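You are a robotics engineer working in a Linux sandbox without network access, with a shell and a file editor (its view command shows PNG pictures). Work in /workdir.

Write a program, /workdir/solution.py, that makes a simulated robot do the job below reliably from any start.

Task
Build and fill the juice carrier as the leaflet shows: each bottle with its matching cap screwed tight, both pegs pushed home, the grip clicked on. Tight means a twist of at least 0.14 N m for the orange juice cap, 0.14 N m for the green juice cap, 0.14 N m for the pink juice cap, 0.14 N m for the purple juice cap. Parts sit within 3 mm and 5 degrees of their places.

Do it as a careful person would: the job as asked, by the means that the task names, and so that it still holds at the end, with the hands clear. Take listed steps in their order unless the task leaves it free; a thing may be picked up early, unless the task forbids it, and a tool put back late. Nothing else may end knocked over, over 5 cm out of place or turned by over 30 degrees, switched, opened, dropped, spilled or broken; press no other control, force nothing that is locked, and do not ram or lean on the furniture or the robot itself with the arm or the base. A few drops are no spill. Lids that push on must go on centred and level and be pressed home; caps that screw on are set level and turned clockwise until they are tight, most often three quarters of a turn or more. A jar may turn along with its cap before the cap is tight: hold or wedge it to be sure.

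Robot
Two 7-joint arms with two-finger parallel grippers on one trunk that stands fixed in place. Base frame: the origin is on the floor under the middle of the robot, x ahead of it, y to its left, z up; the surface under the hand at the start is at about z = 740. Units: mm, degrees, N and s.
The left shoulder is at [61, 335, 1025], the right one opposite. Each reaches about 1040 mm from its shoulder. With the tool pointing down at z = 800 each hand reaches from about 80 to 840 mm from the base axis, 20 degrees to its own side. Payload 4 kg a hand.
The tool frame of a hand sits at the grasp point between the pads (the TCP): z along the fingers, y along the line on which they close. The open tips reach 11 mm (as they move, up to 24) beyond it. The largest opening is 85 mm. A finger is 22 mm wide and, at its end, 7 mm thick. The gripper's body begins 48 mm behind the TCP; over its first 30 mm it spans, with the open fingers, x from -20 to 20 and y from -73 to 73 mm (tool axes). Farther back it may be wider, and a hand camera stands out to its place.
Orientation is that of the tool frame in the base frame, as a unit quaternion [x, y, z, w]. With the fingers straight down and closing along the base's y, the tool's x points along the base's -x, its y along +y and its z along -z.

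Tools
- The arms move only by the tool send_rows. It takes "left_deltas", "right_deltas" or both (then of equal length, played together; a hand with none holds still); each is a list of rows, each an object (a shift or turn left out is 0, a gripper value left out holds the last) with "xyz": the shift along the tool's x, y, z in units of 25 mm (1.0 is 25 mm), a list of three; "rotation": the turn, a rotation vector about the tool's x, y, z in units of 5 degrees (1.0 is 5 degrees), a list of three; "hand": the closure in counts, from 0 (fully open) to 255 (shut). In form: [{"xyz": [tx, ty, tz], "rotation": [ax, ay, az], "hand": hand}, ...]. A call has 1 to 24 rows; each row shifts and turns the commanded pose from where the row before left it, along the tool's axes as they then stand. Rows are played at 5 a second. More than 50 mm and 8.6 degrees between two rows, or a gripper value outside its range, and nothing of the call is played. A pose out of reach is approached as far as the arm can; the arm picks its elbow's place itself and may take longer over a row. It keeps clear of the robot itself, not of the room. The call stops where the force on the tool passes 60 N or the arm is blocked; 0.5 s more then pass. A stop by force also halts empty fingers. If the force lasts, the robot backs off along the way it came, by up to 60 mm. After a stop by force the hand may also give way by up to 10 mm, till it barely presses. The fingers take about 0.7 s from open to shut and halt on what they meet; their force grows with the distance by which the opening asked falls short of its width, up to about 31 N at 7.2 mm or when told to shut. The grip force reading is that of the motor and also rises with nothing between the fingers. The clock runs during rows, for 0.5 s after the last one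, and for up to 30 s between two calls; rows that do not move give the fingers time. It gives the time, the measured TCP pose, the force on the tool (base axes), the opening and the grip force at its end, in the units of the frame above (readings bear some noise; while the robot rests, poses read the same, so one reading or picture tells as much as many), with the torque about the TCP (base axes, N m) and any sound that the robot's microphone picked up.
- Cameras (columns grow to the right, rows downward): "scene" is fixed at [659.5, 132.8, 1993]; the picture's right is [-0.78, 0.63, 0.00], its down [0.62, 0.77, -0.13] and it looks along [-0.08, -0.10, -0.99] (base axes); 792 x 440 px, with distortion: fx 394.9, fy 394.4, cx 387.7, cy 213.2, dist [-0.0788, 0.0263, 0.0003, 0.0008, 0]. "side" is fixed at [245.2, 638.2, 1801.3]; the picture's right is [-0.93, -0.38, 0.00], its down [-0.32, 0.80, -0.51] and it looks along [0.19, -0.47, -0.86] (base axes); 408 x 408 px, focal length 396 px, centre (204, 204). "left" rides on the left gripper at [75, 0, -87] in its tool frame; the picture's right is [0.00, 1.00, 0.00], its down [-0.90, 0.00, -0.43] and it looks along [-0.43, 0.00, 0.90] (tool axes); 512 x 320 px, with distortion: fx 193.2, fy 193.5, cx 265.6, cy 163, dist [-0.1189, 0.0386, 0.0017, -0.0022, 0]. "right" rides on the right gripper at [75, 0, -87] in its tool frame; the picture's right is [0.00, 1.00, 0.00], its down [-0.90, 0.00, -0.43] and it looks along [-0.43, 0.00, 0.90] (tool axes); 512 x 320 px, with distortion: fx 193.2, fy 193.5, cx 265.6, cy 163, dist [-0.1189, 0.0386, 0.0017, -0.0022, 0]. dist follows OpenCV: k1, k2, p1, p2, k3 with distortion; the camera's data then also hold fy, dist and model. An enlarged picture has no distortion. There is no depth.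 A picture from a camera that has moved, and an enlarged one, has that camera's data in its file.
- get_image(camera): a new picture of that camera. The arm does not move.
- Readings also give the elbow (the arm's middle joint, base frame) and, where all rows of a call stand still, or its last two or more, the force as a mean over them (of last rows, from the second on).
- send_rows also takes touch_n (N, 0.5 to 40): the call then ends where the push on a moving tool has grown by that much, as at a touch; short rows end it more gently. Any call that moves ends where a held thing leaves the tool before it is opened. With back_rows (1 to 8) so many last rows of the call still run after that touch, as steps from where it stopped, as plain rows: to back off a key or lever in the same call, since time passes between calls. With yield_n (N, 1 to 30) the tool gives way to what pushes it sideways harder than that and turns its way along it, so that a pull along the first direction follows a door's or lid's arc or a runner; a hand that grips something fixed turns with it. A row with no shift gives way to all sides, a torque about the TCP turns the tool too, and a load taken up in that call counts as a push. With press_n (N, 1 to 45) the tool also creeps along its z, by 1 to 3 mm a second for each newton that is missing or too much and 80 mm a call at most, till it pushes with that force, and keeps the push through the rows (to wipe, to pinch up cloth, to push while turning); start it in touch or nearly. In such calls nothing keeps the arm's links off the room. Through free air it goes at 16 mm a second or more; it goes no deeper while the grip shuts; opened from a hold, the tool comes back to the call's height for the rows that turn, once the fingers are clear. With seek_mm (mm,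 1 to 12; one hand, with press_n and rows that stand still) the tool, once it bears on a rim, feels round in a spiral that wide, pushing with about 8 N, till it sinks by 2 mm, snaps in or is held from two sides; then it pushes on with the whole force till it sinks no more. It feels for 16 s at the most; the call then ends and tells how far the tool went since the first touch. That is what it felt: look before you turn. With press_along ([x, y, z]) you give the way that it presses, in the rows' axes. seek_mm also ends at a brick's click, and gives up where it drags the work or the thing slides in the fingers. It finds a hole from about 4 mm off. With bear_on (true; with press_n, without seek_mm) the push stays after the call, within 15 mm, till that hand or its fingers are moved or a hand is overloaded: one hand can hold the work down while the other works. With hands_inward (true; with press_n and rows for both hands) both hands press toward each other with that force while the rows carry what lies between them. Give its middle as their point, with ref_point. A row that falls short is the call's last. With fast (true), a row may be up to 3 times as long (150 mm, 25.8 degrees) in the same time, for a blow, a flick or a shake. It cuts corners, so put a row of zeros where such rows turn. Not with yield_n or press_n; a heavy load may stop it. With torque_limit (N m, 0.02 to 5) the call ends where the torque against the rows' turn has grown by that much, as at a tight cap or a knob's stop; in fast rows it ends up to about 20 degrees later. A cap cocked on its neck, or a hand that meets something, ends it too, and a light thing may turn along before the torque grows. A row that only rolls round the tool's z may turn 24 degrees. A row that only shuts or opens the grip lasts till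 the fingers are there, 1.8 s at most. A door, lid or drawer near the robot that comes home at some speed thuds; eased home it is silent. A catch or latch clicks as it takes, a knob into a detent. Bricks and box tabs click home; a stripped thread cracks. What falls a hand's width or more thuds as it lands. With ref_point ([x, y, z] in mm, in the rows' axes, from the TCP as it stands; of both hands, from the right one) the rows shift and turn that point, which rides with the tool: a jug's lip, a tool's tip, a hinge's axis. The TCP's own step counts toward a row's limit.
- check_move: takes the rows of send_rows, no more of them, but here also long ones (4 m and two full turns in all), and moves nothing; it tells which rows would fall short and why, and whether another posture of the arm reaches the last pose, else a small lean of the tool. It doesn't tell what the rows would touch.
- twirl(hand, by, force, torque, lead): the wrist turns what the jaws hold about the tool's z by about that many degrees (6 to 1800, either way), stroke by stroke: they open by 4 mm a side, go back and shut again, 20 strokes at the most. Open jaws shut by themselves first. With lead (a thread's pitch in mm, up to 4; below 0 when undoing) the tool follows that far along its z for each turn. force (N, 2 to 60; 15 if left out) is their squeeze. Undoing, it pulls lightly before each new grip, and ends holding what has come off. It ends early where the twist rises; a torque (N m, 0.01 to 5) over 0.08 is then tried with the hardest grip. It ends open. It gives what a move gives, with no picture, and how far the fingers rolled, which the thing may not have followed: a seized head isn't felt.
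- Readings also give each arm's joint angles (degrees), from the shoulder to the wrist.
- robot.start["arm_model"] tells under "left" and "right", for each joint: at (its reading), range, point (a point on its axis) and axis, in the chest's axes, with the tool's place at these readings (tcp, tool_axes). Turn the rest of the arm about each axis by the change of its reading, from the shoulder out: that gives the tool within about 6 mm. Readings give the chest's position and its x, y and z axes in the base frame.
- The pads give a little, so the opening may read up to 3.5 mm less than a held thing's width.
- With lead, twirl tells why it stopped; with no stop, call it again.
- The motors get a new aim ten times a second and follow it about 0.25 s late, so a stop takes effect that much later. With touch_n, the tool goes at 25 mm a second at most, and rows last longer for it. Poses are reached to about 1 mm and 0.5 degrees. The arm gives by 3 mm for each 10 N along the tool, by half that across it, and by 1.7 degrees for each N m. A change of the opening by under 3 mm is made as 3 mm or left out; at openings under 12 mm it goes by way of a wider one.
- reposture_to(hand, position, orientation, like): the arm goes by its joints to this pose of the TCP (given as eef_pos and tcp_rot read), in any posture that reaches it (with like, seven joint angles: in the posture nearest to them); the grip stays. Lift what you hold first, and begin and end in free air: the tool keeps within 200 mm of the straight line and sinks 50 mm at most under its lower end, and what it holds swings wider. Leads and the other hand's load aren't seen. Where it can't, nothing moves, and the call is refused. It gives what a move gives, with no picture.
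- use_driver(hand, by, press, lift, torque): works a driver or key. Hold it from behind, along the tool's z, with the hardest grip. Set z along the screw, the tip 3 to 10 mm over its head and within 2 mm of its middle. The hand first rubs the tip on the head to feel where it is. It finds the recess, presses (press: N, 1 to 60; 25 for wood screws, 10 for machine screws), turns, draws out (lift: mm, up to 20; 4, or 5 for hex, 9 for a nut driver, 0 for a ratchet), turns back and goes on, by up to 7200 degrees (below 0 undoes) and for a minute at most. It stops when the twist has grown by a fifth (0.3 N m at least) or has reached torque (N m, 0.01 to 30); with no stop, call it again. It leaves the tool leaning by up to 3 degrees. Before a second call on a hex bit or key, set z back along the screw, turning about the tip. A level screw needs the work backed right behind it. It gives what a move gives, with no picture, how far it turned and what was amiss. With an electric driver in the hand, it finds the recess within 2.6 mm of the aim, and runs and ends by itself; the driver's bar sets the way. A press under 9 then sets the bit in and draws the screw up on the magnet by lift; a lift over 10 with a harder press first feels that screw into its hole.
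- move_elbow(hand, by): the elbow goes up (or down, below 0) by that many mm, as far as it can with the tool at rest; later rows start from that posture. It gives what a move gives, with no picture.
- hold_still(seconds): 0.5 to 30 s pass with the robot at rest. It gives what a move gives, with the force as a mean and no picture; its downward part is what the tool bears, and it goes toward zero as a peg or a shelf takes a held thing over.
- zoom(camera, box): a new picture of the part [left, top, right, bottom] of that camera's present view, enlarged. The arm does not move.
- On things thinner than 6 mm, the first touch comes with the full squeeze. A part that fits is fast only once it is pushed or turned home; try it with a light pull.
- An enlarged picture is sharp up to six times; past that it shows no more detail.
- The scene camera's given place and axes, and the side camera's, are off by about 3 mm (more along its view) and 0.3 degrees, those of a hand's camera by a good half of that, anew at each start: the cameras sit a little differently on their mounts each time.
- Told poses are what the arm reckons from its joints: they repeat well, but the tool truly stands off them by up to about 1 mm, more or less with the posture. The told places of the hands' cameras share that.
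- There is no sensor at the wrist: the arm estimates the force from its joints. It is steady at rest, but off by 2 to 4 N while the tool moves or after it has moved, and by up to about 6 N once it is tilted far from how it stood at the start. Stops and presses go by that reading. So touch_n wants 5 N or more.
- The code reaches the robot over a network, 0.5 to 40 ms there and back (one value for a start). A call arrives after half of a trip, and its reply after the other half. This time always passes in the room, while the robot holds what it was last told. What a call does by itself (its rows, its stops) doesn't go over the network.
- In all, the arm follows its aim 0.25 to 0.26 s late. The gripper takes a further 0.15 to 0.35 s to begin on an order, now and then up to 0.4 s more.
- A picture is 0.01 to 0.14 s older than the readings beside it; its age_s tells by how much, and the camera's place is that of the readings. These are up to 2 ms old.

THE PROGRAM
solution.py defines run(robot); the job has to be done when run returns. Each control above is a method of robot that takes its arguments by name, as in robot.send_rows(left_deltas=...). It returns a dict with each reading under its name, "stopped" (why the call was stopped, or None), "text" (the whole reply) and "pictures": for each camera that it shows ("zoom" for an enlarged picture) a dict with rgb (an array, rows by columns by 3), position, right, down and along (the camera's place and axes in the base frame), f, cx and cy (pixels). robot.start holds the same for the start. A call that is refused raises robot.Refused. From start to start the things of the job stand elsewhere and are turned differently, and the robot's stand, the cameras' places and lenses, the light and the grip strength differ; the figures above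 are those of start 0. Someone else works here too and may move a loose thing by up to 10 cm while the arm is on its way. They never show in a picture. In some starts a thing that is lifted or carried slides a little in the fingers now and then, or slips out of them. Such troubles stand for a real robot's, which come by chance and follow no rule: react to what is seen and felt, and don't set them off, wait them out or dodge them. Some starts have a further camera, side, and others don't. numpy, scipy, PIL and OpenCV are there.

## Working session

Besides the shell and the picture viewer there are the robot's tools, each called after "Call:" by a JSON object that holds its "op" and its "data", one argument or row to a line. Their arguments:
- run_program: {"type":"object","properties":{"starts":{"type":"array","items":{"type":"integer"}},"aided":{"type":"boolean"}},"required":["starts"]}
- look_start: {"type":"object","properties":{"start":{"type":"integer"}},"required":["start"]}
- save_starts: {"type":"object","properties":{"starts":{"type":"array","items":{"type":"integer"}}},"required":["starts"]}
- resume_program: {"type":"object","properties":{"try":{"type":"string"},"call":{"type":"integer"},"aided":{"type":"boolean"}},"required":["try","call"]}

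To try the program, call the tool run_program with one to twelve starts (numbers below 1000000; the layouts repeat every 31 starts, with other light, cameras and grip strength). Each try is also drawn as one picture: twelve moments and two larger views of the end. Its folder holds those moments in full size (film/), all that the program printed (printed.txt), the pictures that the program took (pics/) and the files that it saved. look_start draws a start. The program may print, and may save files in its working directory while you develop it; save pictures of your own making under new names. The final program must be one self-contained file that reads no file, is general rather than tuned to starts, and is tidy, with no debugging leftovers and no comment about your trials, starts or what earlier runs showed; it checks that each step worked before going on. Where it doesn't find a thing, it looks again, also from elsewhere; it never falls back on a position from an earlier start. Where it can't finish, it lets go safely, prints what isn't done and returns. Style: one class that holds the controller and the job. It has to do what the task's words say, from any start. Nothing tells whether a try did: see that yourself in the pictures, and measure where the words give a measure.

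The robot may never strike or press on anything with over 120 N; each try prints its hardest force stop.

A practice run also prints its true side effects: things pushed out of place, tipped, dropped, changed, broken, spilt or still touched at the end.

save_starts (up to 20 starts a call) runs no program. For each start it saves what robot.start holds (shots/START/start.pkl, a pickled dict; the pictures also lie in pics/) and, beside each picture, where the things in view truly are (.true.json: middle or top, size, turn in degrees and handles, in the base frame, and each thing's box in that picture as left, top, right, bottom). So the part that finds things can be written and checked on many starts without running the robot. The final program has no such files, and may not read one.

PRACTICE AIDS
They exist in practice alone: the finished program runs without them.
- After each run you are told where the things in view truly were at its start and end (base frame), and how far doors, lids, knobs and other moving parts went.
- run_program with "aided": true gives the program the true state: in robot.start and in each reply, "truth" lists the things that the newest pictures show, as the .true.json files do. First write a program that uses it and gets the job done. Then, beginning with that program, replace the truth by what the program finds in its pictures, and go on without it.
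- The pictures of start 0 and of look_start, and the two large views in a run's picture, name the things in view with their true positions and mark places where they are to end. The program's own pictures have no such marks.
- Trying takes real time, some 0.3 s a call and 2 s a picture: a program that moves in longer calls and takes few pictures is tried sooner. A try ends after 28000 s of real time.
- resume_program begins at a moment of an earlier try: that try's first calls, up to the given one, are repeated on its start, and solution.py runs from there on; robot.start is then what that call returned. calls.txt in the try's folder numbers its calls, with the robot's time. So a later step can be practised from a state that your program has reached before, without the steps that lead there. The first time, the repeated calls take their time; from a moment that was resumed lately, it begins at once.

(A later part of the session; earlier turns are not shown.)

```bash
cd /workdir; cat src/c_parts.py src/d_arm.py
```

```text
# ------------------------------------------------------------------ the robot and the kit

TABLE = 740.0
SIDE = {"left": 1, "right": -1}
OTHER = {"left": "right", "right": "left"}
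SHOULDER = np.array([61.0, 335.0, 1025.0])
WRIST = 309.5                  # from the TCP back to the wrist's middle
ARM_SPAN = (262.0, 724.0)      # from the shoulder to the wrist
UPPER_ARM, FOREARM = 421.0, 314.5
EASY_TWIST = 15.0              # the last joint's angle from which it can turn equally far both ways
DOWN = np.diag([-1.0, 1, -1, 1])

# Each model has its origin in the middle of its underside; boards lie along x.
MODELS = {
    "base": shape(box((-71.5, 71.5), (-72.9, 72.9), (0, 12)), *mirrored(
        box((63.3, 71.5), (-72.9, 72.9), (12, 78)),
        *mirrored(box((57.6, 63.3), (4.3, 58.9), (12, 78)), box((57.6, 63.3), (65.6, 72.9), (12, 78)),
                  box((3.5, 57.6), (4.5, 7.5), (12, 20)), box((3.5, 6.5), (7.5, 59), (12, 20)), axis=1))),
    "slat": shape(box((-63, 63), (-3, 3), (0, 30)), spacing=2.0),
    "divider": shape(box((-58, 58), (-3, 3), (0, 30)), *mirrored(box((4.5, 58), (-3, 3), (30, 60))), spacing=2.0),
    "handle": shape(*mirrored(box((3.5, 63), (-4, 4), (0, 30)),
                              plate([(39.7, 139), (60.9, 139), (55.9, 165), (39.7, 165)], 8)),
                    box((-63, 63), (-4, 4), (30, 43.5)), box((-49, 49), (-4, 4), (43.5, 53)),
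                    plate([(-63, 53), (63, 53), (63, 128), (60.9, 139), (-60.9, 139), (-63, 128)], 8),
                    plate([(-55.9, 165), (55.9, 165), (52, 185), (-52, 185)], 8), bevel=0.8),
    "peg": shape(box((-8.75, 8.75), (-7.9, 7.9), (0, 15.8)),
                 np.vstack([ring(3.9, -8.75, n=16), ring(3.9, -27, n=16), ring(2.1, -29.5, n=16)])[:, ::-1] + 7.9 * Z,
                 spacing=1.5, bevel=1.1),
    "grip": shape(box((-38, 38), (-9, 9), (14, 20)), *mirrored(box((-38, 38), (4.5, 9), (0, 14)), axis=1),
                  spacing=2.0, bevel=1.4),
    "bottle": shape(np.vstack([ring(9, 0, 14.5), ring(9, 84, 14.5), ring(15, 100)]),
                    np.vstack([ring(15, 100), ring(15, 117.7)]),
                    labels=[apply(frame(yaw=yaw), box((23.7,), (-16.8, 16.8), (42.5, 73))[[0, 2, 3, 1]])
                            for yaw in (0, 90, 180, 270)]),
    "cap": shape(np.vstack([ring(18.5, 0, n=48), ring(18.5, 14, n=48)]), spacing=2.0),
    "rack": shape(box((-52, 52), (-158, 60), (0, 12)), *mirrored(
        *[box((0, 50), (y + s * 4, y + s * 9), (12, 22)) for y in range(-140, 1, 35) for s in (-1, 1)],
        *[box((0, 50), (40 + s * 5, 40 + s * 10), (12, 34)) for s in (-1, 1)]), spacing=4.0),
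}
SYMMETRY = {"base": 180, "slat": 180, "divider": 180, "handle": 180, "peg": 360, "grip": 180, "bottle": 90, "cap": 30}

# Where the boards stand across the rack.
RACK_SLOTS = {"green slat 1": -140, "plain slat 1": -105, "green slat 2": -70, "plain slat 2": -35,
              "divider": 0, "handle": 40}

# The leaflet's view from above, in the frame of the carrier's base.
CELLS = {"purple": (-32, 33.2), "pink": (32, 33.2), "orange": (-32, -33.2), "green": (32, -33.2)}
PEG_SEAT = np.array([80.25, 0, 52.3])


def kind_of(name):
    return next(word for word in name.split() if word in MODELS)


def model_of(name):
    return MODELS[kind_of(name)]


def grasp(point, width, opening, yaw=0, pitch=0, roll=0, inset=7, cost=0.0):
    """A hold with the pads on a point of a thing, that far (inset) from the finger tips.

    At yaw 0 the fingers come from above and close along the thing's y, with the camera on its -x side;
    pitch leans the hand towards +x. With roll the hand tips a board over in its slot, about the board's x.
    "pose" is the tool's pose relative to the held thing, "pick" relative to the thing as it stands.
    """
    tip = gripper_boxes(width)[0, 1, 2]
    pose = frame(point, yaw) @ turn(pitch * Y) @ DOWN @ frame((inset - tip) * Z)
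    return {"pose": pose, "pick": moved(pose, frame(5 * Z), (0, 0, 0, roll, 0, 0)), "width": width,
            "opening": opening + 2 * (point[2] - 5) * abs(np.radians(roll)),
            "cost": cost + (pitch / 30) ** 2 + (roll / 4) ** 2}


def low_grasp(width, opening, yaw, pitch, x=0.0, cost=0.0):
    """A hold on a low thing, with the finger tips just over the table."""
    height = 2.5 + 6 * np.cos(np.radians(pitch)) + 11 * abs(np.sin(np.radians(pitch)))
    return grasp((x, 0, height), width, opening, yaw, pitch, inset=6, cost=cost)


def bar_grasp(yaw, spin):
    """A level hold on the handle's top bar, with the lower finger in the hand hole."""
    pose = frame(175 * Z, yaw) @ turn(90 * Y) @ turn(spin * Z) @ frame(-14 * Z)
    return {"pose": pose, "pick": pose, "width": 20, "opening": 30, "cost": 0.0}


LEANS = (0, 15, -15, 30, -30, 45, -45)
GRASPS = {
    "base": [grasp((64.5 * side, y, 66), 14, 40, yaw, pitch, inset=14, cost=abs(y) / 40)
             for side in (-1, 1) for y in (0, 28, -28) for yaw in (90, 270) for pitch in LEANS],
    "slat": [grasp((0, 0, 30 - depth / 2), 6, 16, yaw, 0, roll, depth / 2, (16 - depth) / 8)
             for yaw in (0, 180) for roll in (0, 5, -5) for depth in (16, 10)],
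    "divider": [grasp((43 * side, 0, 53), 6, 16, 90 - 90 * side, pitch, roll)
                for side in (-1, 1) for pitch in (0, 10, 20) for roll in (0, 4, -4, 8, -8)],
    "handle": [bar_grasp(yaw, spin) for yaw in (90, 270) for spin in (90, 270)],
    "bottle": [grasp((0, 0, 110), 28, 60, yaw, pitch, inset=8) for yaw in range(0, 360, 30) for pitch in LEANS],
    "cap": [low_grasp(37, 62, yaw, 0) for yaw in range(0, 360, 30)],
    "peg": [low_grasp(16, 40, 180, pitch, 5) for pitch in (-28, -36)],
    "grip": [grasp((0, 0, 14), 18, 42, yaw, pitch, inset=6) for yaw in (0, 180) for pitch in LEANS],
}


def tool_pose(numbers):
    """The tool's pose from six numbers: its place, its lean from straight down (two) and its twist."""
    return frame(numbers[:3]) @ turn((*numbers[3:5], 0)) @ frame(yaw=numbers[5]) @ DOWN


def arm_vector(hand, pose):
    return place_of(pose) - WRIST * pose[:3, 2] - SHOULDER * (1, SIDE[hand], 1)


def is_level(pose):
    return pose[2, 2] > -0.3


def posture(hand, pose):
    """The seven joint angles that reach the pose with the elbow at its highest."""
    mirror = np.array([1, SIDE[hand], 1])
    x, y, z = arm_vector(hand, pose) * mirror
    span = np.clip(norm((x, y, z)), UPPER_ARM - FOREARM + 1, UPPER_ARM + FOREARM - 1)
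    bend = np.arccos((span ** 2 - UPPER_ARM ** 2 - FOREARM ** 2) / (2 * UPPER_ARM * FOREARM))
    lean = np.arctan2(np.hypot(x, y), z) - np.arctan2(FOREARM * np.sin(bend), UPPER_ARM + FOREARM * np.cos(bend))
    heading, lean, bend = np.degrees([np.arctan2(y, x), lean, bend])
    forearm = frame(yaw=heading) @ turn((lean + bend) * Y)
    r = forearm[:3, :3].T @ (pose[:3, :3] * np.outer(mirror, mirror))
    sign = -1 if is_level(pose) else 1
    wrist = np.degrees([np.arctan2(sign * r[1, 2], sign * r[0, 2]), sign * np.arccos(np.clip(r[2, 2], -1, 1)),
                        np.arctan2(-sign * r[2, 1], sign * r[2, 0])])
    return np.r_[-heading, lean, 0, bend, wrist]


def tool_numbers(hand, pose):
    """The inverse of tool_pose, with the twist inside the range of that hand's last joint."""
    lean = unit(np.cross(-Z, pose[:3, 2])) * np.degrees(np.arccos(np.clip(-pose[2, 2], -1, 1)))
    joints = posture(hand, pose)
    near = SIDE[hand] * (180 - joints[0] - joints[6] + joints[4] * np.cos(np.radians(joints[1] + joints[3])))
    return np.r_[place_of(pose), lean[:2], near + wrap(yaw_of(turn(-lean) @ pose @ DOWN) - near)]


def strain(hand, pose):
    """Zero for a comfortable pose, infinite for one out of reach."""
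    span = norm(arm_vector(hand, pose))
    if not ARM_SPAN[0] <= span <= ARM_SPAN[1]:
        return np.inf
    joints = posture(hand, pose)
    swing, bend, twist = np.abs(joints[4:] - (0, 0, EASY_TWIST))
    if swing > 135 or bend > 113 or twist > 150:
        return np.inf
    excess = np.array([span - 680, 320 - span, 12 - joints[1], swing - 90, bend - 100, 25 - bend, twist - 90])
    return ((excess.clip(0) / (30, 30, 10, 20, 8, 10, 35)) ** 2).sum()


def within_reach(hand, pose, roomy=False):
    """The pose, shifted level as far as is needed; if roomy, also so that the elbow stays ahead of the shoulder."""
    arm = arm_vector(hand, pose)
    level = np.sqrt(max(np.clip(norm(arm), ARM_SPAN[0], ARM_SPAN[1]) ** 2 - arm[2] ** 2, 0))
    under_elbow = FOREARM ** 2 - (0.98 * UPPER_ARM - arm[2]) ** 2
    if roomy and under_elbow > 0:
        level = max(level, 0.2 * UPPER_ARM + np.sqrt(under_elbow))
    return frame(unit(arm * (1, 1, 0)) * (level - norm(arm[:2]))) @ pose


def upright_tool(hand, place, twist=0.0):
    """The tool pointing down at that place, turned by so much from the middle of its range."""
    x, y, _ = np.asarray(place) - SHOULDER * (1, SIDE[hand], 1)
    return tool_pose([*place, 0, 0, np.degrees(np.arctan2(y, x)) + SIDE[hand] * (180 - EASY_TWIST + twist)])


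def poses_between(hand, start, end, step=45.0):
    a, b = tool_numbers(hand, start), tool_numbers(hand, end)
    n = int(max(norm((b - a)[:3]) / step, (norm((b - a)[3:5]) + abs(b[5] - a[5])) / 8)) + 1
    return [tool_pose(a + (b - a) * (k + 1) / n) for k in range(n)]


def rows_along(start, poses):
    steps = [inv(a) @ b for a, b in zip([start, *poses], poses)]
    return [{"xyz": (place_of(s) / 25).tolist(), "rotation": (rotvec_of(s) / 5).tolist()} for s in steps]


def closure(gap):
    return int(np.clip(round((85.1 - gap) * 3), 0, 255))


def finger_cover(gap):
    """The fingers as a body that hides things from the hand's camera."""
    planes = [np.c_[np.r_[np.eye(3), -np.eye(3)], np.r_[-high, low] - (1.5, 0, 1.5, 1.5, 0, 1.5)]
              for low, high in gripper_boxes(gap)[:16]]
    return {"planes": planes}


class Setback(Exception):
    """An attempt has failed in a way that may be tried again."""


class CarrierJob:
    """Controls both arms and does the job."""

    def __init__(self, robot):
        self.robot = robot
        self.reading = dict(robot.start)
        self.table = TABLE
        self.things = {}                                   # pose of each thing that is not in a hand
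        self.built = []                                    # the parts that are in the carrier
        self.held = {hand: None for hand in SIDE}          # name and pose in the tool frame
        self.aim = {hand: self.tool(hand) for hand in SIDE}
        self.aim_checks = {hand: 1 for hand in SIDE}
        self.lens = {camera: as_view(picture) for camera, picture in robot.start["pictures"].items()}
        self.mount = {hand: inv(self.tool(hand)) @ self.lens[hand]["pose"] for hand in SIDE}
        self.mount_error = {hand: None for hand in SIDE}

    # -------------------------------------------------------------- readings and plain moves

    def call(self, control, **arguments):
        reply = getattr(self.robot, control)(**arguments)
        self.reading.update(reply)
        return reply

    def tool(self, hand):
        pose = frame(self.reading[f"{hand}_eef_pos"])
        pose[:3, :3] = Rotation.from_quat(self.reading[f"{hand}_tcp_rot"]).as_matrix()
        return pose

    def gap(self, hand):
        return self.reading[f"{hand}_finger_gap"]

    def force(self, hand):
        return np.array(self.reading[f"{hand}_wrist_force"], float)

    def reset_aim(self, hand):
        self.aim[hand], self.aim_checks[hand] = self.tool(hand), 1

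    def follow(self, hand, poses, gap=None, **options):
        """Moves through the poses. Returns whether the hand got to the last one."""
        for first in range(0, len(poses), 24):
            part = poses[first:first + 24]
            rows = rows_along(self.aim[hand], part)
            if gap is not None:
                rows[0]["hand"] = closure(gap)
            reply = self.call("send_rows", **{f"{hand}_deltas": rows}, **options)
            self.aim[hand] = part[-1]
            if reply["stopped"]:
                self.reset_aim(hand)
                return False
        error = inv(self.aim[hand]) @ self.tool(hand)
        if norm(place_of(error)) > 4 or norm(rotvec_of(error)) > 2:
            self.reset_aim(hand)
            return False
        if not options and norm(place_of(error)) < 1.5:
            # Rows start from the robot's own aim, which is only known as the mean of where the tool stops.
            self.aim_checks[hand] += 1
            share = 1 / min(self.aim_checks[hand], 8)
            self.aim[hand] = self.aim[hand] @ frame(share * place_of(error)) @ turn(share * rotvec_of(error))
        return True

    def slide(self, hand, goal, step=45.0, **options):
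        """A straight move that ends at rest."""
        return self.follow(hand, poses_between(hand, self.aim[hand], goal, step) + [goal], **options)

    def set_gap(self, hand, gap):
        self.call("send_rows", **{f"{hand}_deltas": [{"hand": closure(gap)}]})

    # -------------------------------------------------------------- the room

    def pose(self, name):
        for hand, load in self.held.items():
            if load and load[0] == name:
                return self.tool(hand) @ load[1]
        return self.things[name]

    def note(self, name, pose):
        """Notes where a thing is. What stands in the base, or with it in the rack, goes along."""
        group = [name]
        if name == "base":
            group += self.built
        elif name not in self.built and name in ("rack", *RACK_SLOTS):
            group = [other for other in ("rack", *RACK_SLOTS) if other in self.things and other not in self.built]
        change = pose @ inv(self.things[name])
        for other in group:
            self.things[other] = change @ self.things[other]

    def bodies(self, *skipped):
        """Model and pose of everything that stands in the room, but for the named things."""
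        return [(model_of(name), pose) for name, pose in self.things.items() if name not in skipped]

    def obstacles(self, *skipped):
        return np.vstack([apply(pose, model["skin"]) for model, pose in self.bodies(*skipped)])

    def clearance(self, tool, gap, points, load=None):
        """Free distance round the gripper, and round what it holds, at that pose."""
        boxes = gripper_boxes(gap)
        lowest = apply(tool, boxes.mean(1))[:, 2] - (boxes[:, 1] - boxes[:, 0]) / 2 @ np.abs(tool[2, :3])
        local = apply(inv(tool), points)
        near = (np.abs(local[:, 0] - 24) < 110) & (np.abs(local[:, 1]) < 105) & (local[:, 2] < 56)
        result = min(30, lowest.min() - self.table + 8, box_distance(local[near], boxes))
        if load:
            model, pose = model_of(load[0]), tool @ load[1]
            result = min(result, box_distance(apply(inv(pose), points), model["bounds"][None]),
                         apply(pose, model["corners"])[:, 2].min() - self.table + 8)
        return result

    def route(self, hand, goal, gap):
        """The lowest way to the goal that keeps clear of everything: straight, or up, across and down."""
        start, load, points = self.aim[hand], self.held[hand], self.obstacles()[::3]
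        margin = min(24, self.clearance(start, gap, points, load), self.clearance(goal, gap, points, load)) - 2
        top = max(start[2, 3], goal[2, 3])
        best = (-np.inf, None)
        for level in (None, *np.arange(top, max(top + 60, 1170), 30)):
            corners = [start, goal]
            if level is not None:
                corners[1:1] = [frame((level - pose[2, 3]) * Z) @ pose for pose in corners]
            corners = [start, *[within_reach(hand, pose) for pose in corners[1:-1]], goal]
            legs = [[within_reach(hand, pose, norm(place_of(b)[:2] - place_of(a)[:2]) > 250)
                     for pose in poses_between(hand, a, b, 36)[:-1]] + [b, b] for a, b in zip(corners, corners[1:])]
            poses = sum(legs, [])
            probes = sum([poses_between(hand, a, b, 20) for a, b in zip([start, *poses], poses)], [])
            free = min(self.clearance(pose, gap, points, load) for pose in probes)
            if free > best[0] + 1:
                best = (free, poses)
            if free >= margin:
                break
        return sum([poses_between(hand, a, b) for a, b in zip([start, *best[1]], best[1])], [])

    def travel(self, hand, goal, gap=None):
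        if not self.follow(hand, self.route(hand, goal, max(self.gap(hand), gap or 0)), gap):
            if not self.slide(hand, goal):
                raise Setback(f"the {hand} hand did not get to its goal")

    def reposture(self, hand, goal):
        """Goes to a pose in free air by the joints, and so ends with the elbow up and the wrist unwound."""
        self.call("reposture_to", hand=hand, position=place_of(goal).tolist(), like=posture(hand, goal).tolist(),
                  orientation=Rotation.from_matrix(goal[:3, :3]).as_quat().tolist())
        self.reset_aim(hand)

    def prepare(self, hand, goal):
        """Brings the arm into a posture from which plain moves lead to the goal."""
        def raised(pose):
            return within_reach(hand, frame((1090 - pose[2, 3]) * Z) @ pose, True)

        joints, best = np.array(self.reading[f"{hand}_joint angles"]), posture(hand, self.tool(hand))
        if joints[1] < 0 or np.abs(joints - best).max() > 100 or is_level(self.aim[hand]):
            self.slide(hand, raised(self.aim[hand]))
            self.reposture(hand, raised(upright_tool(hand, place_of(self.aim[hand]))))
        if is_level(goal):
            self.travel(hand, raised(upright_tool(hand, place_of(goal) - 100 * goal[:3, 2])))
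            self.reposture(hand, raised(goal))

    def reach(self, hand, goal):
        """Takes the empty hand to a pose, with the other one out of the way."""
        self.park(OTHER[hand])
        self.prepare(hand, goal)
        self.travel(hand, within_reach(hand, goal), 85)

    def park(self, hand):
        """Takes the hand out to its own side, out of the other's way and out of the pictures."""
        rest = upright_tool(hand, (260, 730 * SIDE[hand], 1000))
        if norm(place_of(self.aim[hand]) - place_of(rest)) > 10:
            self.prepare(hand, rest)
            self.travel(hand, rest, 85)

    # -------------------------------------------------------------- looking

    def picture(self, camera, points=None, margin=12.0):
        """A new picture, enlarged to the points with that margin (mm) round them."""
        lens = dict(self.lens[camera])
        if camera in SIDE:
            lens["pose"] = self.tool(camera) @ self.mount[camera]
        size = np.array(lens["rgb"].shape[1::-1])
        picture = None
        if points is not None:
            uv = project(lens, np.vstack([points + margin * d for d in np.r_[np.eye(3), -np.eye(3)]]))
            low, high = uv.min(0).clip(0, size), uv.max(0).clip(0, size)
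            half = size / 2 * max(((high - low) / size).max(), 1 / 5)
            if half[0] < 0.45 * size[0]:
                middle = ((low + high) / 2).clip(half, size - half)
                corners = np.r_[middle - half, middle + half].round().astype(int).tolist()
                picture = self.call("zoom", camera=camera, box=corners)["pictures"]["zoom"]
        picture = picture or self.call("get_image", camera=camera)["pictures"][camera]
        if camera not in SIDE:
            return as_view(picture)
        tool, error = self.tool(camera), self.mount_error[camera]
        view = as_view(picture, np.eye(4) if error is None else tool @ error @ inv(tool))
        view["covers"] = [(finger_cover(self.gap(camera)), tool)]
        return view

    def overview(self):
        """A sharp view of the whole table, pieced together from enlarged pictures of the scene camera."""
        for hand in SIDE:
            self.park(hand)
        views = [self.picture("scene")]
        size = np.array(views[0]["rgb"].shape[1::-1])
        tile = size * min(1, 1.25 * views[0]["f"] / (views[0]["pose"][2, 3] - self.table))
        uv = project(views[0], box(np.arange(300, 1000, 25), np.arange(-680, 700, 25), (self.table, self.table + 80)))
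        uv = uv[(uv > 0).all(1) & (uv < size).all(1)]
        low, high = np.minimum(uv.min(0), size - tile), np.maximum(uv.max(0) - tile, 0)
        counts = np.ceil((high - low).clip(0) / (0.92 * tile)).astype(int) + 1
        for corner in itertools.product(*[np.linspace(low[k], high[k], counts[k]) for k in (0, 1)]):
            if ((uv > corner) & (uv < corner + tile)).all(1).any():
                corners = np.r_[corner, corner + tile].astype(int).tolist()
                views.append(as_view(self.call("zoom", camera="scene", box=corners)["pictures"]["zoom"]))
        return top_view(views, (200, -800), (1250, 800), self.table, 1.25)

    def corners(self, *names):
        return np.vstack([apply(self.pose(name), model_of(name)["corners"]) for name in names])

    def refine(self, name, view, shift, angle):
        """Fits a standing thing to a picture, up to about that shift and turn from where it is thought to be."""
        spread = (shift, shift, 0.7, 0.05, 0.05, 0.01 if kind_of(name) == "cap" else angle)
        loads = [(model_of(load[0]), self.pose(load[0])) for load in self.held.values() if load]
        result = fit(model_of(name), self.pose(name), [view], spread, others=self.bodies(name) + loads)
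        self.seen(name, view, result)
        return result

    def calibrate(self, hand):
        """Finds how the hand's camera sits on its mount, from views of the base from all round."""
        shots = []
        for twist, height in ((-100, 170), (0, 215), (100, 170)):
            place = place_of(self.pose("base")) + height * Z
            self.travel(hand, upright_tool(hand, place, twist), 85)
            view = self.picture(hand, self.corners("base"))
            rough = self.refine("base", view, 4, 2)
            result = fit(MODELS["base"], rough["pose"], [view], (1, 1, 1, 0.4, 0.4, 0.4), view["pose"])
            self.seen("base", view, result)
            if result["support"] < 0.35:
                raise Setback("the base is not where it should be")
            shots.append((self.tool(hand), *result["matches"][0]))
        base, camera = self.pose("base"), frame(place_of(self.mount[hand]))

        def unpack(v):
            return moved(np.eye(4), camera, v[:6]), base @ frame(v[6:9], v[9])

        def residuals(v):
            error, pose = unpack(v)
            parts = [np.r_[v[:6], v[8]] / (2, 2, 2, 0.3, 0.3, 0.3, 1)]
            for tool, view, points, uv, normal, weight in shots:
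                shown = project({**view, "pose": tool @ error @ inv(tool) @ view["pose"]}, apply(pose, points))
                parts.append(((shown - uv) * normal).sum(1) * np.sqrt(weight))
            return np.concatenate(parts)

        solution = least_squares(residuals, np.zeros(10))
        self.mount_error[hand], self.things["base"] = unpack(solution.x)
        print("calibrated", hand, solution.x.round(2), np.sqrt(np.mean(solution.fun ** 2)).round(3))

    def seen(self, name, view, result):
        pass
```

```bash
cd /workdir; cat src/e_job.py src/dev.py src/x.py
```

```text
    # -------------------------------------------------------------- picking and placing

    def choose(self, name, goals, grasps, rise=20.0, hands=SIDE):
        """The best hand, grasp and goal to take a thing from where it is to one of the goals, or None."""
        pose, points = self.pose(name), self.obstacles(name)
        options = []
        for hand, hold in itertools.product(hands, grasps):
            tool = pose @ hold["pick"]
            cost = hold["cost"] + max(strain(hand, tool), strain(hand, frame(25 * Z) @ tool))
            if cost < np.inf:
                for goal in goals:
                    tool = goal @ hold["pose"]
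                    total = cost + max(strain(hand, tool), strain(hand, frame(rise * Z) @ tool))
                    options += [(total, hand, hold, goal)] * int(total < np.inf)
        best, known = (np.inf, None), {}

        def crowding(tool, opening):
            key = tool.tobytes()
            if key not in known:
                free = min(self.clearance(tool @ frame(-back * Z), opening, points) for back in (0, 20, 45))
                known[key] = np.inf if free < 0.5 else 6 * max(0, 1 - free / 8) ** 2
            return known[key]

        for cost, hand, hold, goal in sorted(options, key=lambda option: option[0]):
            if cost >= best[0]:
                break
            cost += crowding(pose @ hold["pick"], hold["opening"])
            if cost < best[0]:
                cost += crowding(frame(3 * Z) @ goal @ hold["pose"], hold["width"] + 8)
            if cost < best[0]:
                best = (cost, (hand, hold, goal))
        return best[1] and (*best[1], best[0])

    def inspect(self, hand, name, tool, shift=3.0, angle=3.0):
        """Looks at a thing from that pose of the hand, and notes exactly where it is."""
        self.reach(hand, tool)
        result = self.refine(name, self.picture(hand, self.corners(name), 20), shift, angle)
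        if result["support"] < 0.3:
            raise Setback(f"the {name} is not where it was")
        self.note(name, result["pose"])

    def take(self, hand, name, hold, lift=25.0):
        """Looks at a thing from close by, grips it and lifts it."""
        self.inspect(hand, name, self.pose(name) @ hold["pick"] @ frame(-85 * Z))
        tool = self.pose(name) @ hold["pick"]
        self.slide(hand, tool @ frame(-40 * Z), gap=hold["opening"])
        if not self.slide(hand, tool, 10, touch_n=8):
            raise Setback(f"the fingers met something beside the {name}")
        self.set_gap(hand, 0)
        print("gripped", name, self.gap(hand), self.force(hand), (inv(tool) @ self.tool(hand))[:3, 3].round(1))
        if not -4.5 < self.gap(hand) - hold["width"] < 3:
            raise Setback(f"the fingers missed the {name}")
        along = place_of(inv(tool) @ self.tool(hand)) * (1, 0, 1)
        self.held[hand] = (name, frame(-along) @ inv(hold["pose"]))
        del self.things[name]
        self.slide(hand, self.aim[hand] @ frame(lift * inv(hold["pose"])[:3, 2]), 10)
        print("lifted", name, self.gap(hand), self.force(hand))

    def let_go(self, hand, opening, back=45.0):
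        """Opens the fingers and draws them back."""
        name = self.held[hand][0]
        self.things[name] = self.pose(name)
        self.held[hand] = None
        self.set_gap(hand, opening)
        self.slide(hand, within_reach(hand, self.aim[hand] @ frame(-back * Z)), 20)

    def carry(self, hand, goal):
        """Takes the held thing to that pose."""
        self.travel(hand, goal @ inv(self.held[hand][1]))

    def lower(self, hand, goal, step=5.0, touch=6.0):
        """Moves the held thing straight to that pose, or till it touches. Returns how far it is short."""
        tool = goal @ inv(self.held[hand][1])
        way = unit(place_of(tool) - place_of(self.aim[hand]))
        self.slide(hand, tool, step, touch_n=touch)
        print("  lower", bool(self.reading["stopped"]), (place_of(tool) - place_of(self.tool(hand))).round(1), self.force(hand))
        return (place_of(tool) - place_of(self.tool(hand))) @ way

    def relocate(self, name, goals, grasps):
        """Sets a thing down at one of the goals on the table."""
        choice = self.choose(name, goals, grasps)
        if not choice:
            raise Setback(f"there is no way to move the {name}")
        hand, hold, goal, _ = choice
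        self.take(hand, name, hold)
        self.carry(hand, frame(15 * Z) @ goal)
        self.lower(hand, frame(-2 * Z) @ goal)
        self.let_go(hand, hold["opening"])
        self.things[name] = frame((*place_of(self.things[name])[:2], self.table), yaw_of(self.things[name]))
        return hand

    def check_load(self, hand, view, shift=1.5, angle=2.0):
        """Fits the held thing to a picture: it may have slid or swung between the pads."""
        name = self.held[hand][0]
        result = fit(model_of(name), self.pose(name), [view], (shift, 0.4, shift, 0.4, angle, 0.4),
                     self.tool(hand), self.bodies())
        self.seen(name, view, result)
        self.held[hand] = (name, inv(self.tool(hand)) @ result["pose"])

    def seats(self, name, seat):
        return [self.pose("base") @ seat @ frame(yaw=yaw) for yaw in range(0, 360, SYMMETRY[kind_of(name)])]

    def line_up(self, hand, hosts, place):
        """Carries the held part to a pose relative to the thing that takes it, and looks at both from there."""
        name = self.held[hand][0]
        for _ in range(3):
            self.carry(hand, self.pose(hosts[-1]) @ place)
            view = self.picture(hand, self.corners(name, *hosts), 3)
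            for host in hosts:
                self.note(host, self.refine(host, view, 1.5, 1.5)["pose"])
            self.check_load(hand, view)
            error = inv(self.pose(hosts[-1]) @ place) @ self.pose(name)
            if norm(place_of(error)) < 4 and norm(rotvec_of(error)) < 3:
                return

    def ease_in(self, hand, start, depth, radius=1.1, touch=8.0):
        """Lowers the held part from that pose in small circles, so that it finds the edges of its opening."""
        back = inv(self.held[hand][1])
        self.slide(hand, start @ back, 15)
        poses = []
        for k, share in enumerate(np.linspace(0, 1, 2 * int(depth) + 1)[1:]):
            swing = radius * min(1, 3 * np.sin(np.pi * share))
            poses.append(start @ frame((swing * np.cos(1.25 * k), swing * np.sin(1.25 * k), -depth * share)) @ back)
        done = self.follow(hand, poses, touch_n=touch)
        print("  ease", done, self.force(hand), place_of(inv(start) @ self.tool(hand) @ inv(back)).round(1))
        return done

    def feed(self, hand, goal, mouths):
        """Lowers the held part into its seat, circling at the heights of the mouths and wherever it catches."""
        name, mouths, catches = self.held[hand][0], list(mouths), 0
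        while catches < 3:
            if mouths:
                start = goal @ frame((mouths.pop(0) + 2) * Z)
                free = self.pose(name)[2, 3] < start[2, 3] + 8 or self.lower(hand, start) < 2
                free = free and self.ease_in(hand, start, min(7, start[2, 3] - goal[2, 3]))
            else:
                free = self.lower(hand, goal @ frame(-1 * Z)) < 3
                if free:
                    return True
            if not free:
                catches += 1
                mouths.insert(0, self.pose(name)[2, 3] - goal[2, 3] + 3)
        return False

    def insert(self, name, seat, mouths, aside, hands, lift=25.0):
        """Takes a part and lowers it into its seat in the base."""
        hand, hold, goal, _ = self.choose(name, self.seats(name, seat), GRASPS[kind_of(name)], mouths[0] + 8, hands)
        print(name, hand, tool_numbers(hand, self.pose(name) @ hold["pick"]).round(), tool_numbers(hand, goal @ hold["pose"]).round(), place_of(hold["pose"]).round())
        seat = inv(self.pose("base")) @ goal
        self.take(hand, name, hold, lift)
        above = frame((mouths[0] + 8) * Z) @ seat
        for _ in range(3):
            self.line_up(hand, ["base"], frame(aside) @ above)
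            self.carry(hand, self.pose("base") @ above)
            if self.feed(hand, self.pose("base") @ seat, mouths):
                break
            self.slide(hand, self.pose("base") @ above @ inv(self.held[hand][1]), 15)
        else:
            raise Setback(f"the {name} does not go in")
        self.let_go(hand, hold["width"] + 8, 70)
        self.things[name] = self.pose("base") @ seat
        self.built.append(name)
        return hand

    def screw_cap(self, colour):
        name, bottle = f"{colour} cap", f"{colour} bottle"
        seats = [self.pose(bottle) @ frame(106 * Z, yaw) for yaw in range(0, 360, 30)]
        hand, hold, goal, _ = self.choose(name, seats, GRASPS["cap"])
        seat = inv(self.pose(bottle)) @ goal
        self.take(hand, name, hold)
        self.line_up(hand, ["base", bottle], seat @ frame(27 * Z - 40 * hold["pose"][:3, 0]))
        goal = self.pose(bottle) @ seat
        self.carry(hand, goal @ frame(22 * Z))
        self.ease_in(hand, goal @ frame(14 * Z), 7, 0.7)
        height = self.lower(hand, goal @ frame(-3 * Z), 2) - 3
        print("cap at", place_of(inv(self.pose(bottle)) @ self.pose(name)).round(1), height)
        reply = self.call("twirl", hand=hand, by=900, force=20, torque=0.2, lead=3.3)
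        print(reply["stopped"], reply["fingers rolled"], self.gap(hand))
        self.reset_aim(hand)
        print("cap at", place_of(inv(self.pose(bottle)) @ self.pose(name)).round(1))
        self.tell()
        self.set_gap(hand, 0)
        self.call("send_rows", **{f"{hand}_deltas": [{}] * 3 + [{"rotation": [0, 0, 0.3]}] * 8}, press_n=8)
        self.tell()
        self.reset_aim(hand)
        self.slide(hand, self.aim[hand] @ frame(-1.5 * Z, -8), 1)
        self.let_go(hand, 50)
        self.tell()
        self.things[name] = self.pose(bottle) @ seat
        self.built.append(name)
        self.inspect(hand, "base", self.aim[hand] @ frame(-50 * Z), 5, 6)
        return hand

    def start_peg(self, name, sides):
        seats = [self.pose("base") @ frame(yaw=side) @ frame(PEG_SEAT + 10 * X) for side in sides]
        hand, hold, goal, cost = self.choose(name, seats, GRASPS["peg"])
        print(cost, hand, place_of(goal), posture(hand, self.pose(name) @ hold["pick"]).round(), posture(hand, goal @ hold["pose"]).round())
        seat = inv(self.pose("base")) @ goal @ frame(-10 * X)
        self.take(hand, name, hold)
        self.line_up(hand, ["base"], seat @ frame(32 * X))
        self.slide(hand, self.pose("base") @ seat @ frame(24 * X) @ inv(self.held[hand][1]), 3)
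        self.lower(hand, self.pose("base") @ seat @ frame(8 * X), 1.5, 15)
        view = self.picture(hand, self.corners(name, "base"), 3)
        self.note("base", self.refine("base", view, 3, 2)["pose"])
        self.check_load(hand, view)
        print("peg", place_of(inv(self.pose("base") @ seat) @ self.pose(name)).round(1))
        self.let_go(hand, 30)
        self.built.append(name)
        return hand

    def squeeze_pegs(self):
        base = self.pose("base")
        pushers, outward = {}, {}
        for hand in SIDE:
            end = base @ frame(yaw=0 if base[1, 0] * SIDE[hand] > 0 else 180)
            outward[hand] = end[:3, 0]
            pushers[hand] = end @ frame((89, 0, 59)) @ grasp((0, 0, 0), 0, 0, 180, -25, inset=0)["pose"] @ frame(11 * X)
        for hand in SIDE:
            goal = frame(30 * outward[hand]) @ pushers[hand]
            self.prepare(hand, goal)
            self.travel(hand, goal @ frame(-60 * Z), 0)
            self.slide(hand, goal, 15)
            print(hand, posture(hand, goal).round(), self.reading[hand + "_joint angles"], self.force(hand))
        self.mark("ready")
        depth = 30
        for depth in (17, *np.arange(15, -12, -1.5)):
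            rows = {}
            for hand in SIDE:
                goal = frame(depth * outward[hand]) @ pushers[hand]
                rows[f"{hand}_deltas"] = rows_along(self.aim[hand], poses_between(hand, self.aim[hand], goal, 4))
                self.aim[hand] = goal
            n = max(map(len, rows.values()))
            r = self.call("send_rows", **{k: v + [{}] * (n - len(v)) for k, v in rows.items()})
            left = [(place_of(self.tool(h)) - place_of(pushers[h])) @ outward[h] for h in SIDE]
            push = [self.force(h) @ outward[h] for h in SIDE]
            print(depth, np.round(left, 1), np.round(push, 1), [round(self.tool(h)[2, 3] - pushers[h][2, 3], 1) for h in SIDE], [round(self.force(h)[2], 1) for h in SIDE])
            if r["stopped"] or max(push) > 46:
                break
        self.tell()
        for hand in SIDE:
            self.reset_aim(hand)

    def free_divider(self, seat):
        """Slides the divider along its slot till one end stands out far enough from the handle board to be gripped."""
        hand, options = "left", []
        start, points = self.things["divider"], self.obstacles("divider")
        for side in (-1, 1):
            self.things["divider"] = end = start @ frame(42 * side * X)
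            choice = self.choose("divider", self.seats("divider", seat), GRASPS["divider"], 68, [hand])
            room = box_distance(apply(inv(end), points[points[:, 2] > self.table + 14]), box((58 * side,), (-3, 3), (0, 60))[None, [0, -1]])
            for pitch in (-20, -30, -40):
                pusher = grasp((-72 * side, 0, 52), 0, 0, 90, pitch)["pose"]
                cost = sum(strain(hand, tool) + max(0, 10 - self.clearance(tool, 0, points))
                           for tool in (start @ pusher, end @ pusher))
                print(side, pitch, cost, choice and choice[3], room)
                options.append((cost + (choice[3] if choice else 100), side, pusher))
        self.things["divider"] = start
        _, side, pusher = min(options, key=lambda option: option[0])
        self.inspect(hand, "divider", start @ pusher @ frame(-85 * Z))
        start = self.things["divider"]
        ready = start @ frame(-7 * side * X) @ pusher
        self.slide(hand, ready @ frame(-45 * Z), gap=0)
        self.slide(hand, ready, 10, touch_n=8)
        self.things["divider"] = start @ frame(42 * side * X)
        self.slide(hand, self.things["divider"] @ pusher, 6, touch_n=8)
        self.slide(hand, self.aim[hand] @ frame(-45 * Z))

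    def place_base(self):
        points = self.obstacles("base")
        room = np.array([[(-100, -90, 0), (100, 90, 40)], [(-105, -140, 60), (105, 140, 300)]], float)
        spots = [frame((x, y, self.table), 90) for x in range(390, 540, 20) for y in range(-100, 81, 20)]
        spot = min(spots, key=lambda spot: norm(place_of(spot)[:2] - (430, 0))
                   + 100 * max(0, 10 - box_distance(apply(inv(spot), points), room)))
        print("spot", place_of(spot), box_distance(apply(inv(spot), points), room))
        return self.relocate("base", [spot, spot @ frame(yaw=180)], GRASPS["base"])


# ================================================================== development only
import pickle, os, time
TRUE = {"carrier base": "base", "cross divider": "divider", "handle board": "handle", "mango juice bottle": "orange bottle",
        "lime juice bottle": "green bottle", "guava juice bottle": "pink bottle", "grape juice bottle": "purple bottle",
        "orange juice cap": "orange cap", "green juice cap": "green cap", "pink juice cap": "pink cap", "purple juice cap": "purple cap"}

def true_pose(t):
    pose = frame(t["centre"], t["yaw"]) @ frame((10.25 * (t["name"] == "locking peg"), 0, -t["size"][2] / 2))
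    return pose

class Dev(CarrierJob):
    n = 0
    ncalls = 0
    def call(self, control, **a):
        self.ncalls += 1
        r = super().call(control, **a)
        odd = [l for l in r["text"].split("\n") if not l.startswith(("clock", "left_", "right_", "chest", "picture", "stopped")) and l.strip() and "joints allow" not in l]
        if control == "reposture_to": print("   reposture", a["hand"], np.round(a["like"]), r[a["hand"] + "_joint angles"], r["stopped"], odd)
        if control == "send_rows" and (r["stopped"] or odd):
            hands = [h for h in SIDE if h + "_deltas" in a]
            print(f"   [{self.ncalls}]", str(r["stopped"])[:110], str(odd)[:200], [r[h + "_joint angles"] for h in hands] if "touch_n" not in a else "")
        return r

    def aided_survey(self):
        truth = self.call("get_image", camera="scene")["truth"]
        d = next(t for t in truth if t["name"] == "cross divider")
        rack = self.things["rack"] = frame((*d["centre"][:2], TABLE), d["yaw"])
        for name, y in RACK_SLOTS.items():
            self.things[name] = rack @ frame((0, y, 12))
        k = 0
        for t in truth:
            if t["name"] == "locking peg":
                k += 1; self.things[f"peg {k}"] = true_pose(t)
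            elif t["name"] in TRUE and TRUE[t["name"]] not in self.things:
                self.things[TRUE[t["name"]]] = true_pose(t)

    def seen(self, name, view, res):
        im = cv2.resize(view["rgb"], None, fx=2, fy=2, interpolation=cv2.INTER_CUBIC).copy()
        for v, P, uv, n, w in res["matches"]:
            if v is view:
                q = project(view, apply(res["pose"], P))
                for a, b, nn, ww in zip(q, uv, n, w):
                    ok = abs((a - b) @ nn) < 1 and ww > 0.01
                    cv2.circle(im, tuple(int(round(t * 16)) for t in (a + 0.5) * 2 - 0.5), 18, (0, 255, 255) if ok else (255, 0, 0), -1, cv2.LINE_AA, 4)
        self.n += 1
        cv2.imwrite(f"f{self.n:03d}_{name.replace(' ', '_')}.jpg", im[:, :, ::-1])
        try: old = self.pose(name)
        except KeyError: old = res["pose"]
        d = inv(old) @ res["pose"]
        with open(f"f{self.n:03d}.pkl", "wb") as f:
            pickle.dump({"name": name, "view": {k: v for k, v in view.items() if k != "tones"}, "old": old, "new": res["pose"], "state": self.state()}, f)
        print(f"  f{self.n:03d} {name}: sup {res['support']:.2f}/{res['count']} at {place_of(res['pose']).round(1)} yaw {yaw_of(res['pose']):.1f} d {place_of(d).round(1)} {rotvec_of(d).round(1)}")

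    def state(self):
        s = {k: v for k, v in self.__dict__.items() if k not in ("robot", "lens")}
        s["reading"] = {k: v for k, v in self.reading.items() if k != "pictures"}
        s["lens"] = {c: {**{k: v for k, v in l.items() if k not in ("tones", "rgb")}, "rgb": np.zeros(l["rgb"].shape[:2] + (0,))} for c, l in self.lens.items()}
        return s

    def tell(self, *words):
        t = self.robot.get_image(camera="scene").get("truth", []); self.ncalls += 1
        print("   truth", [(a["name"].split()[0], *[int(v) for v in a["centre"]], int(a["yaw"]), a.get("tilt")) for a in t if any(w in a["name"] for w in words or self.words)])

    words = ("base",)
    def mark(self, label):
        print(f"== {label} call {self.ncalls} clock {self.reading['clock']}")
        with open(f"state_{self.ncalls}.pkl", "wb") as f:
            pickle.dump(self.state(), f)

def resume(robot, path):
    job = Dev.__new__(Dev)
    job.__dict__.update(pickle.load(open(path, "rb")))
    job.robot = robot
    if isinstance(job.built, dict):
        job.things.update({k: job.things["base"] @ v for k, v in job.built.items()}); job.built = list(job.built)
    job.reading.update(robot.start)
    return job


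def run(robot):
    j = Dev(robot)
    j.things["dummy cap"] = frame((900, 0, 740))
    v = j.overview()
    print(j.ncalls, j.reading["left_joint angles"], j.reading["right_joint angles"], j.reading["left_elbow"])
    cv2.imwrite("top.png", v["rgb"][:, :, ::-1])
    pickle.dump({"view": {k: x for k, x in v.items() if k not in ("tones", "points")}, "truth": j.call("get_image", camera="scene")["truth"]}, open("top.pkl", "wb"))
```

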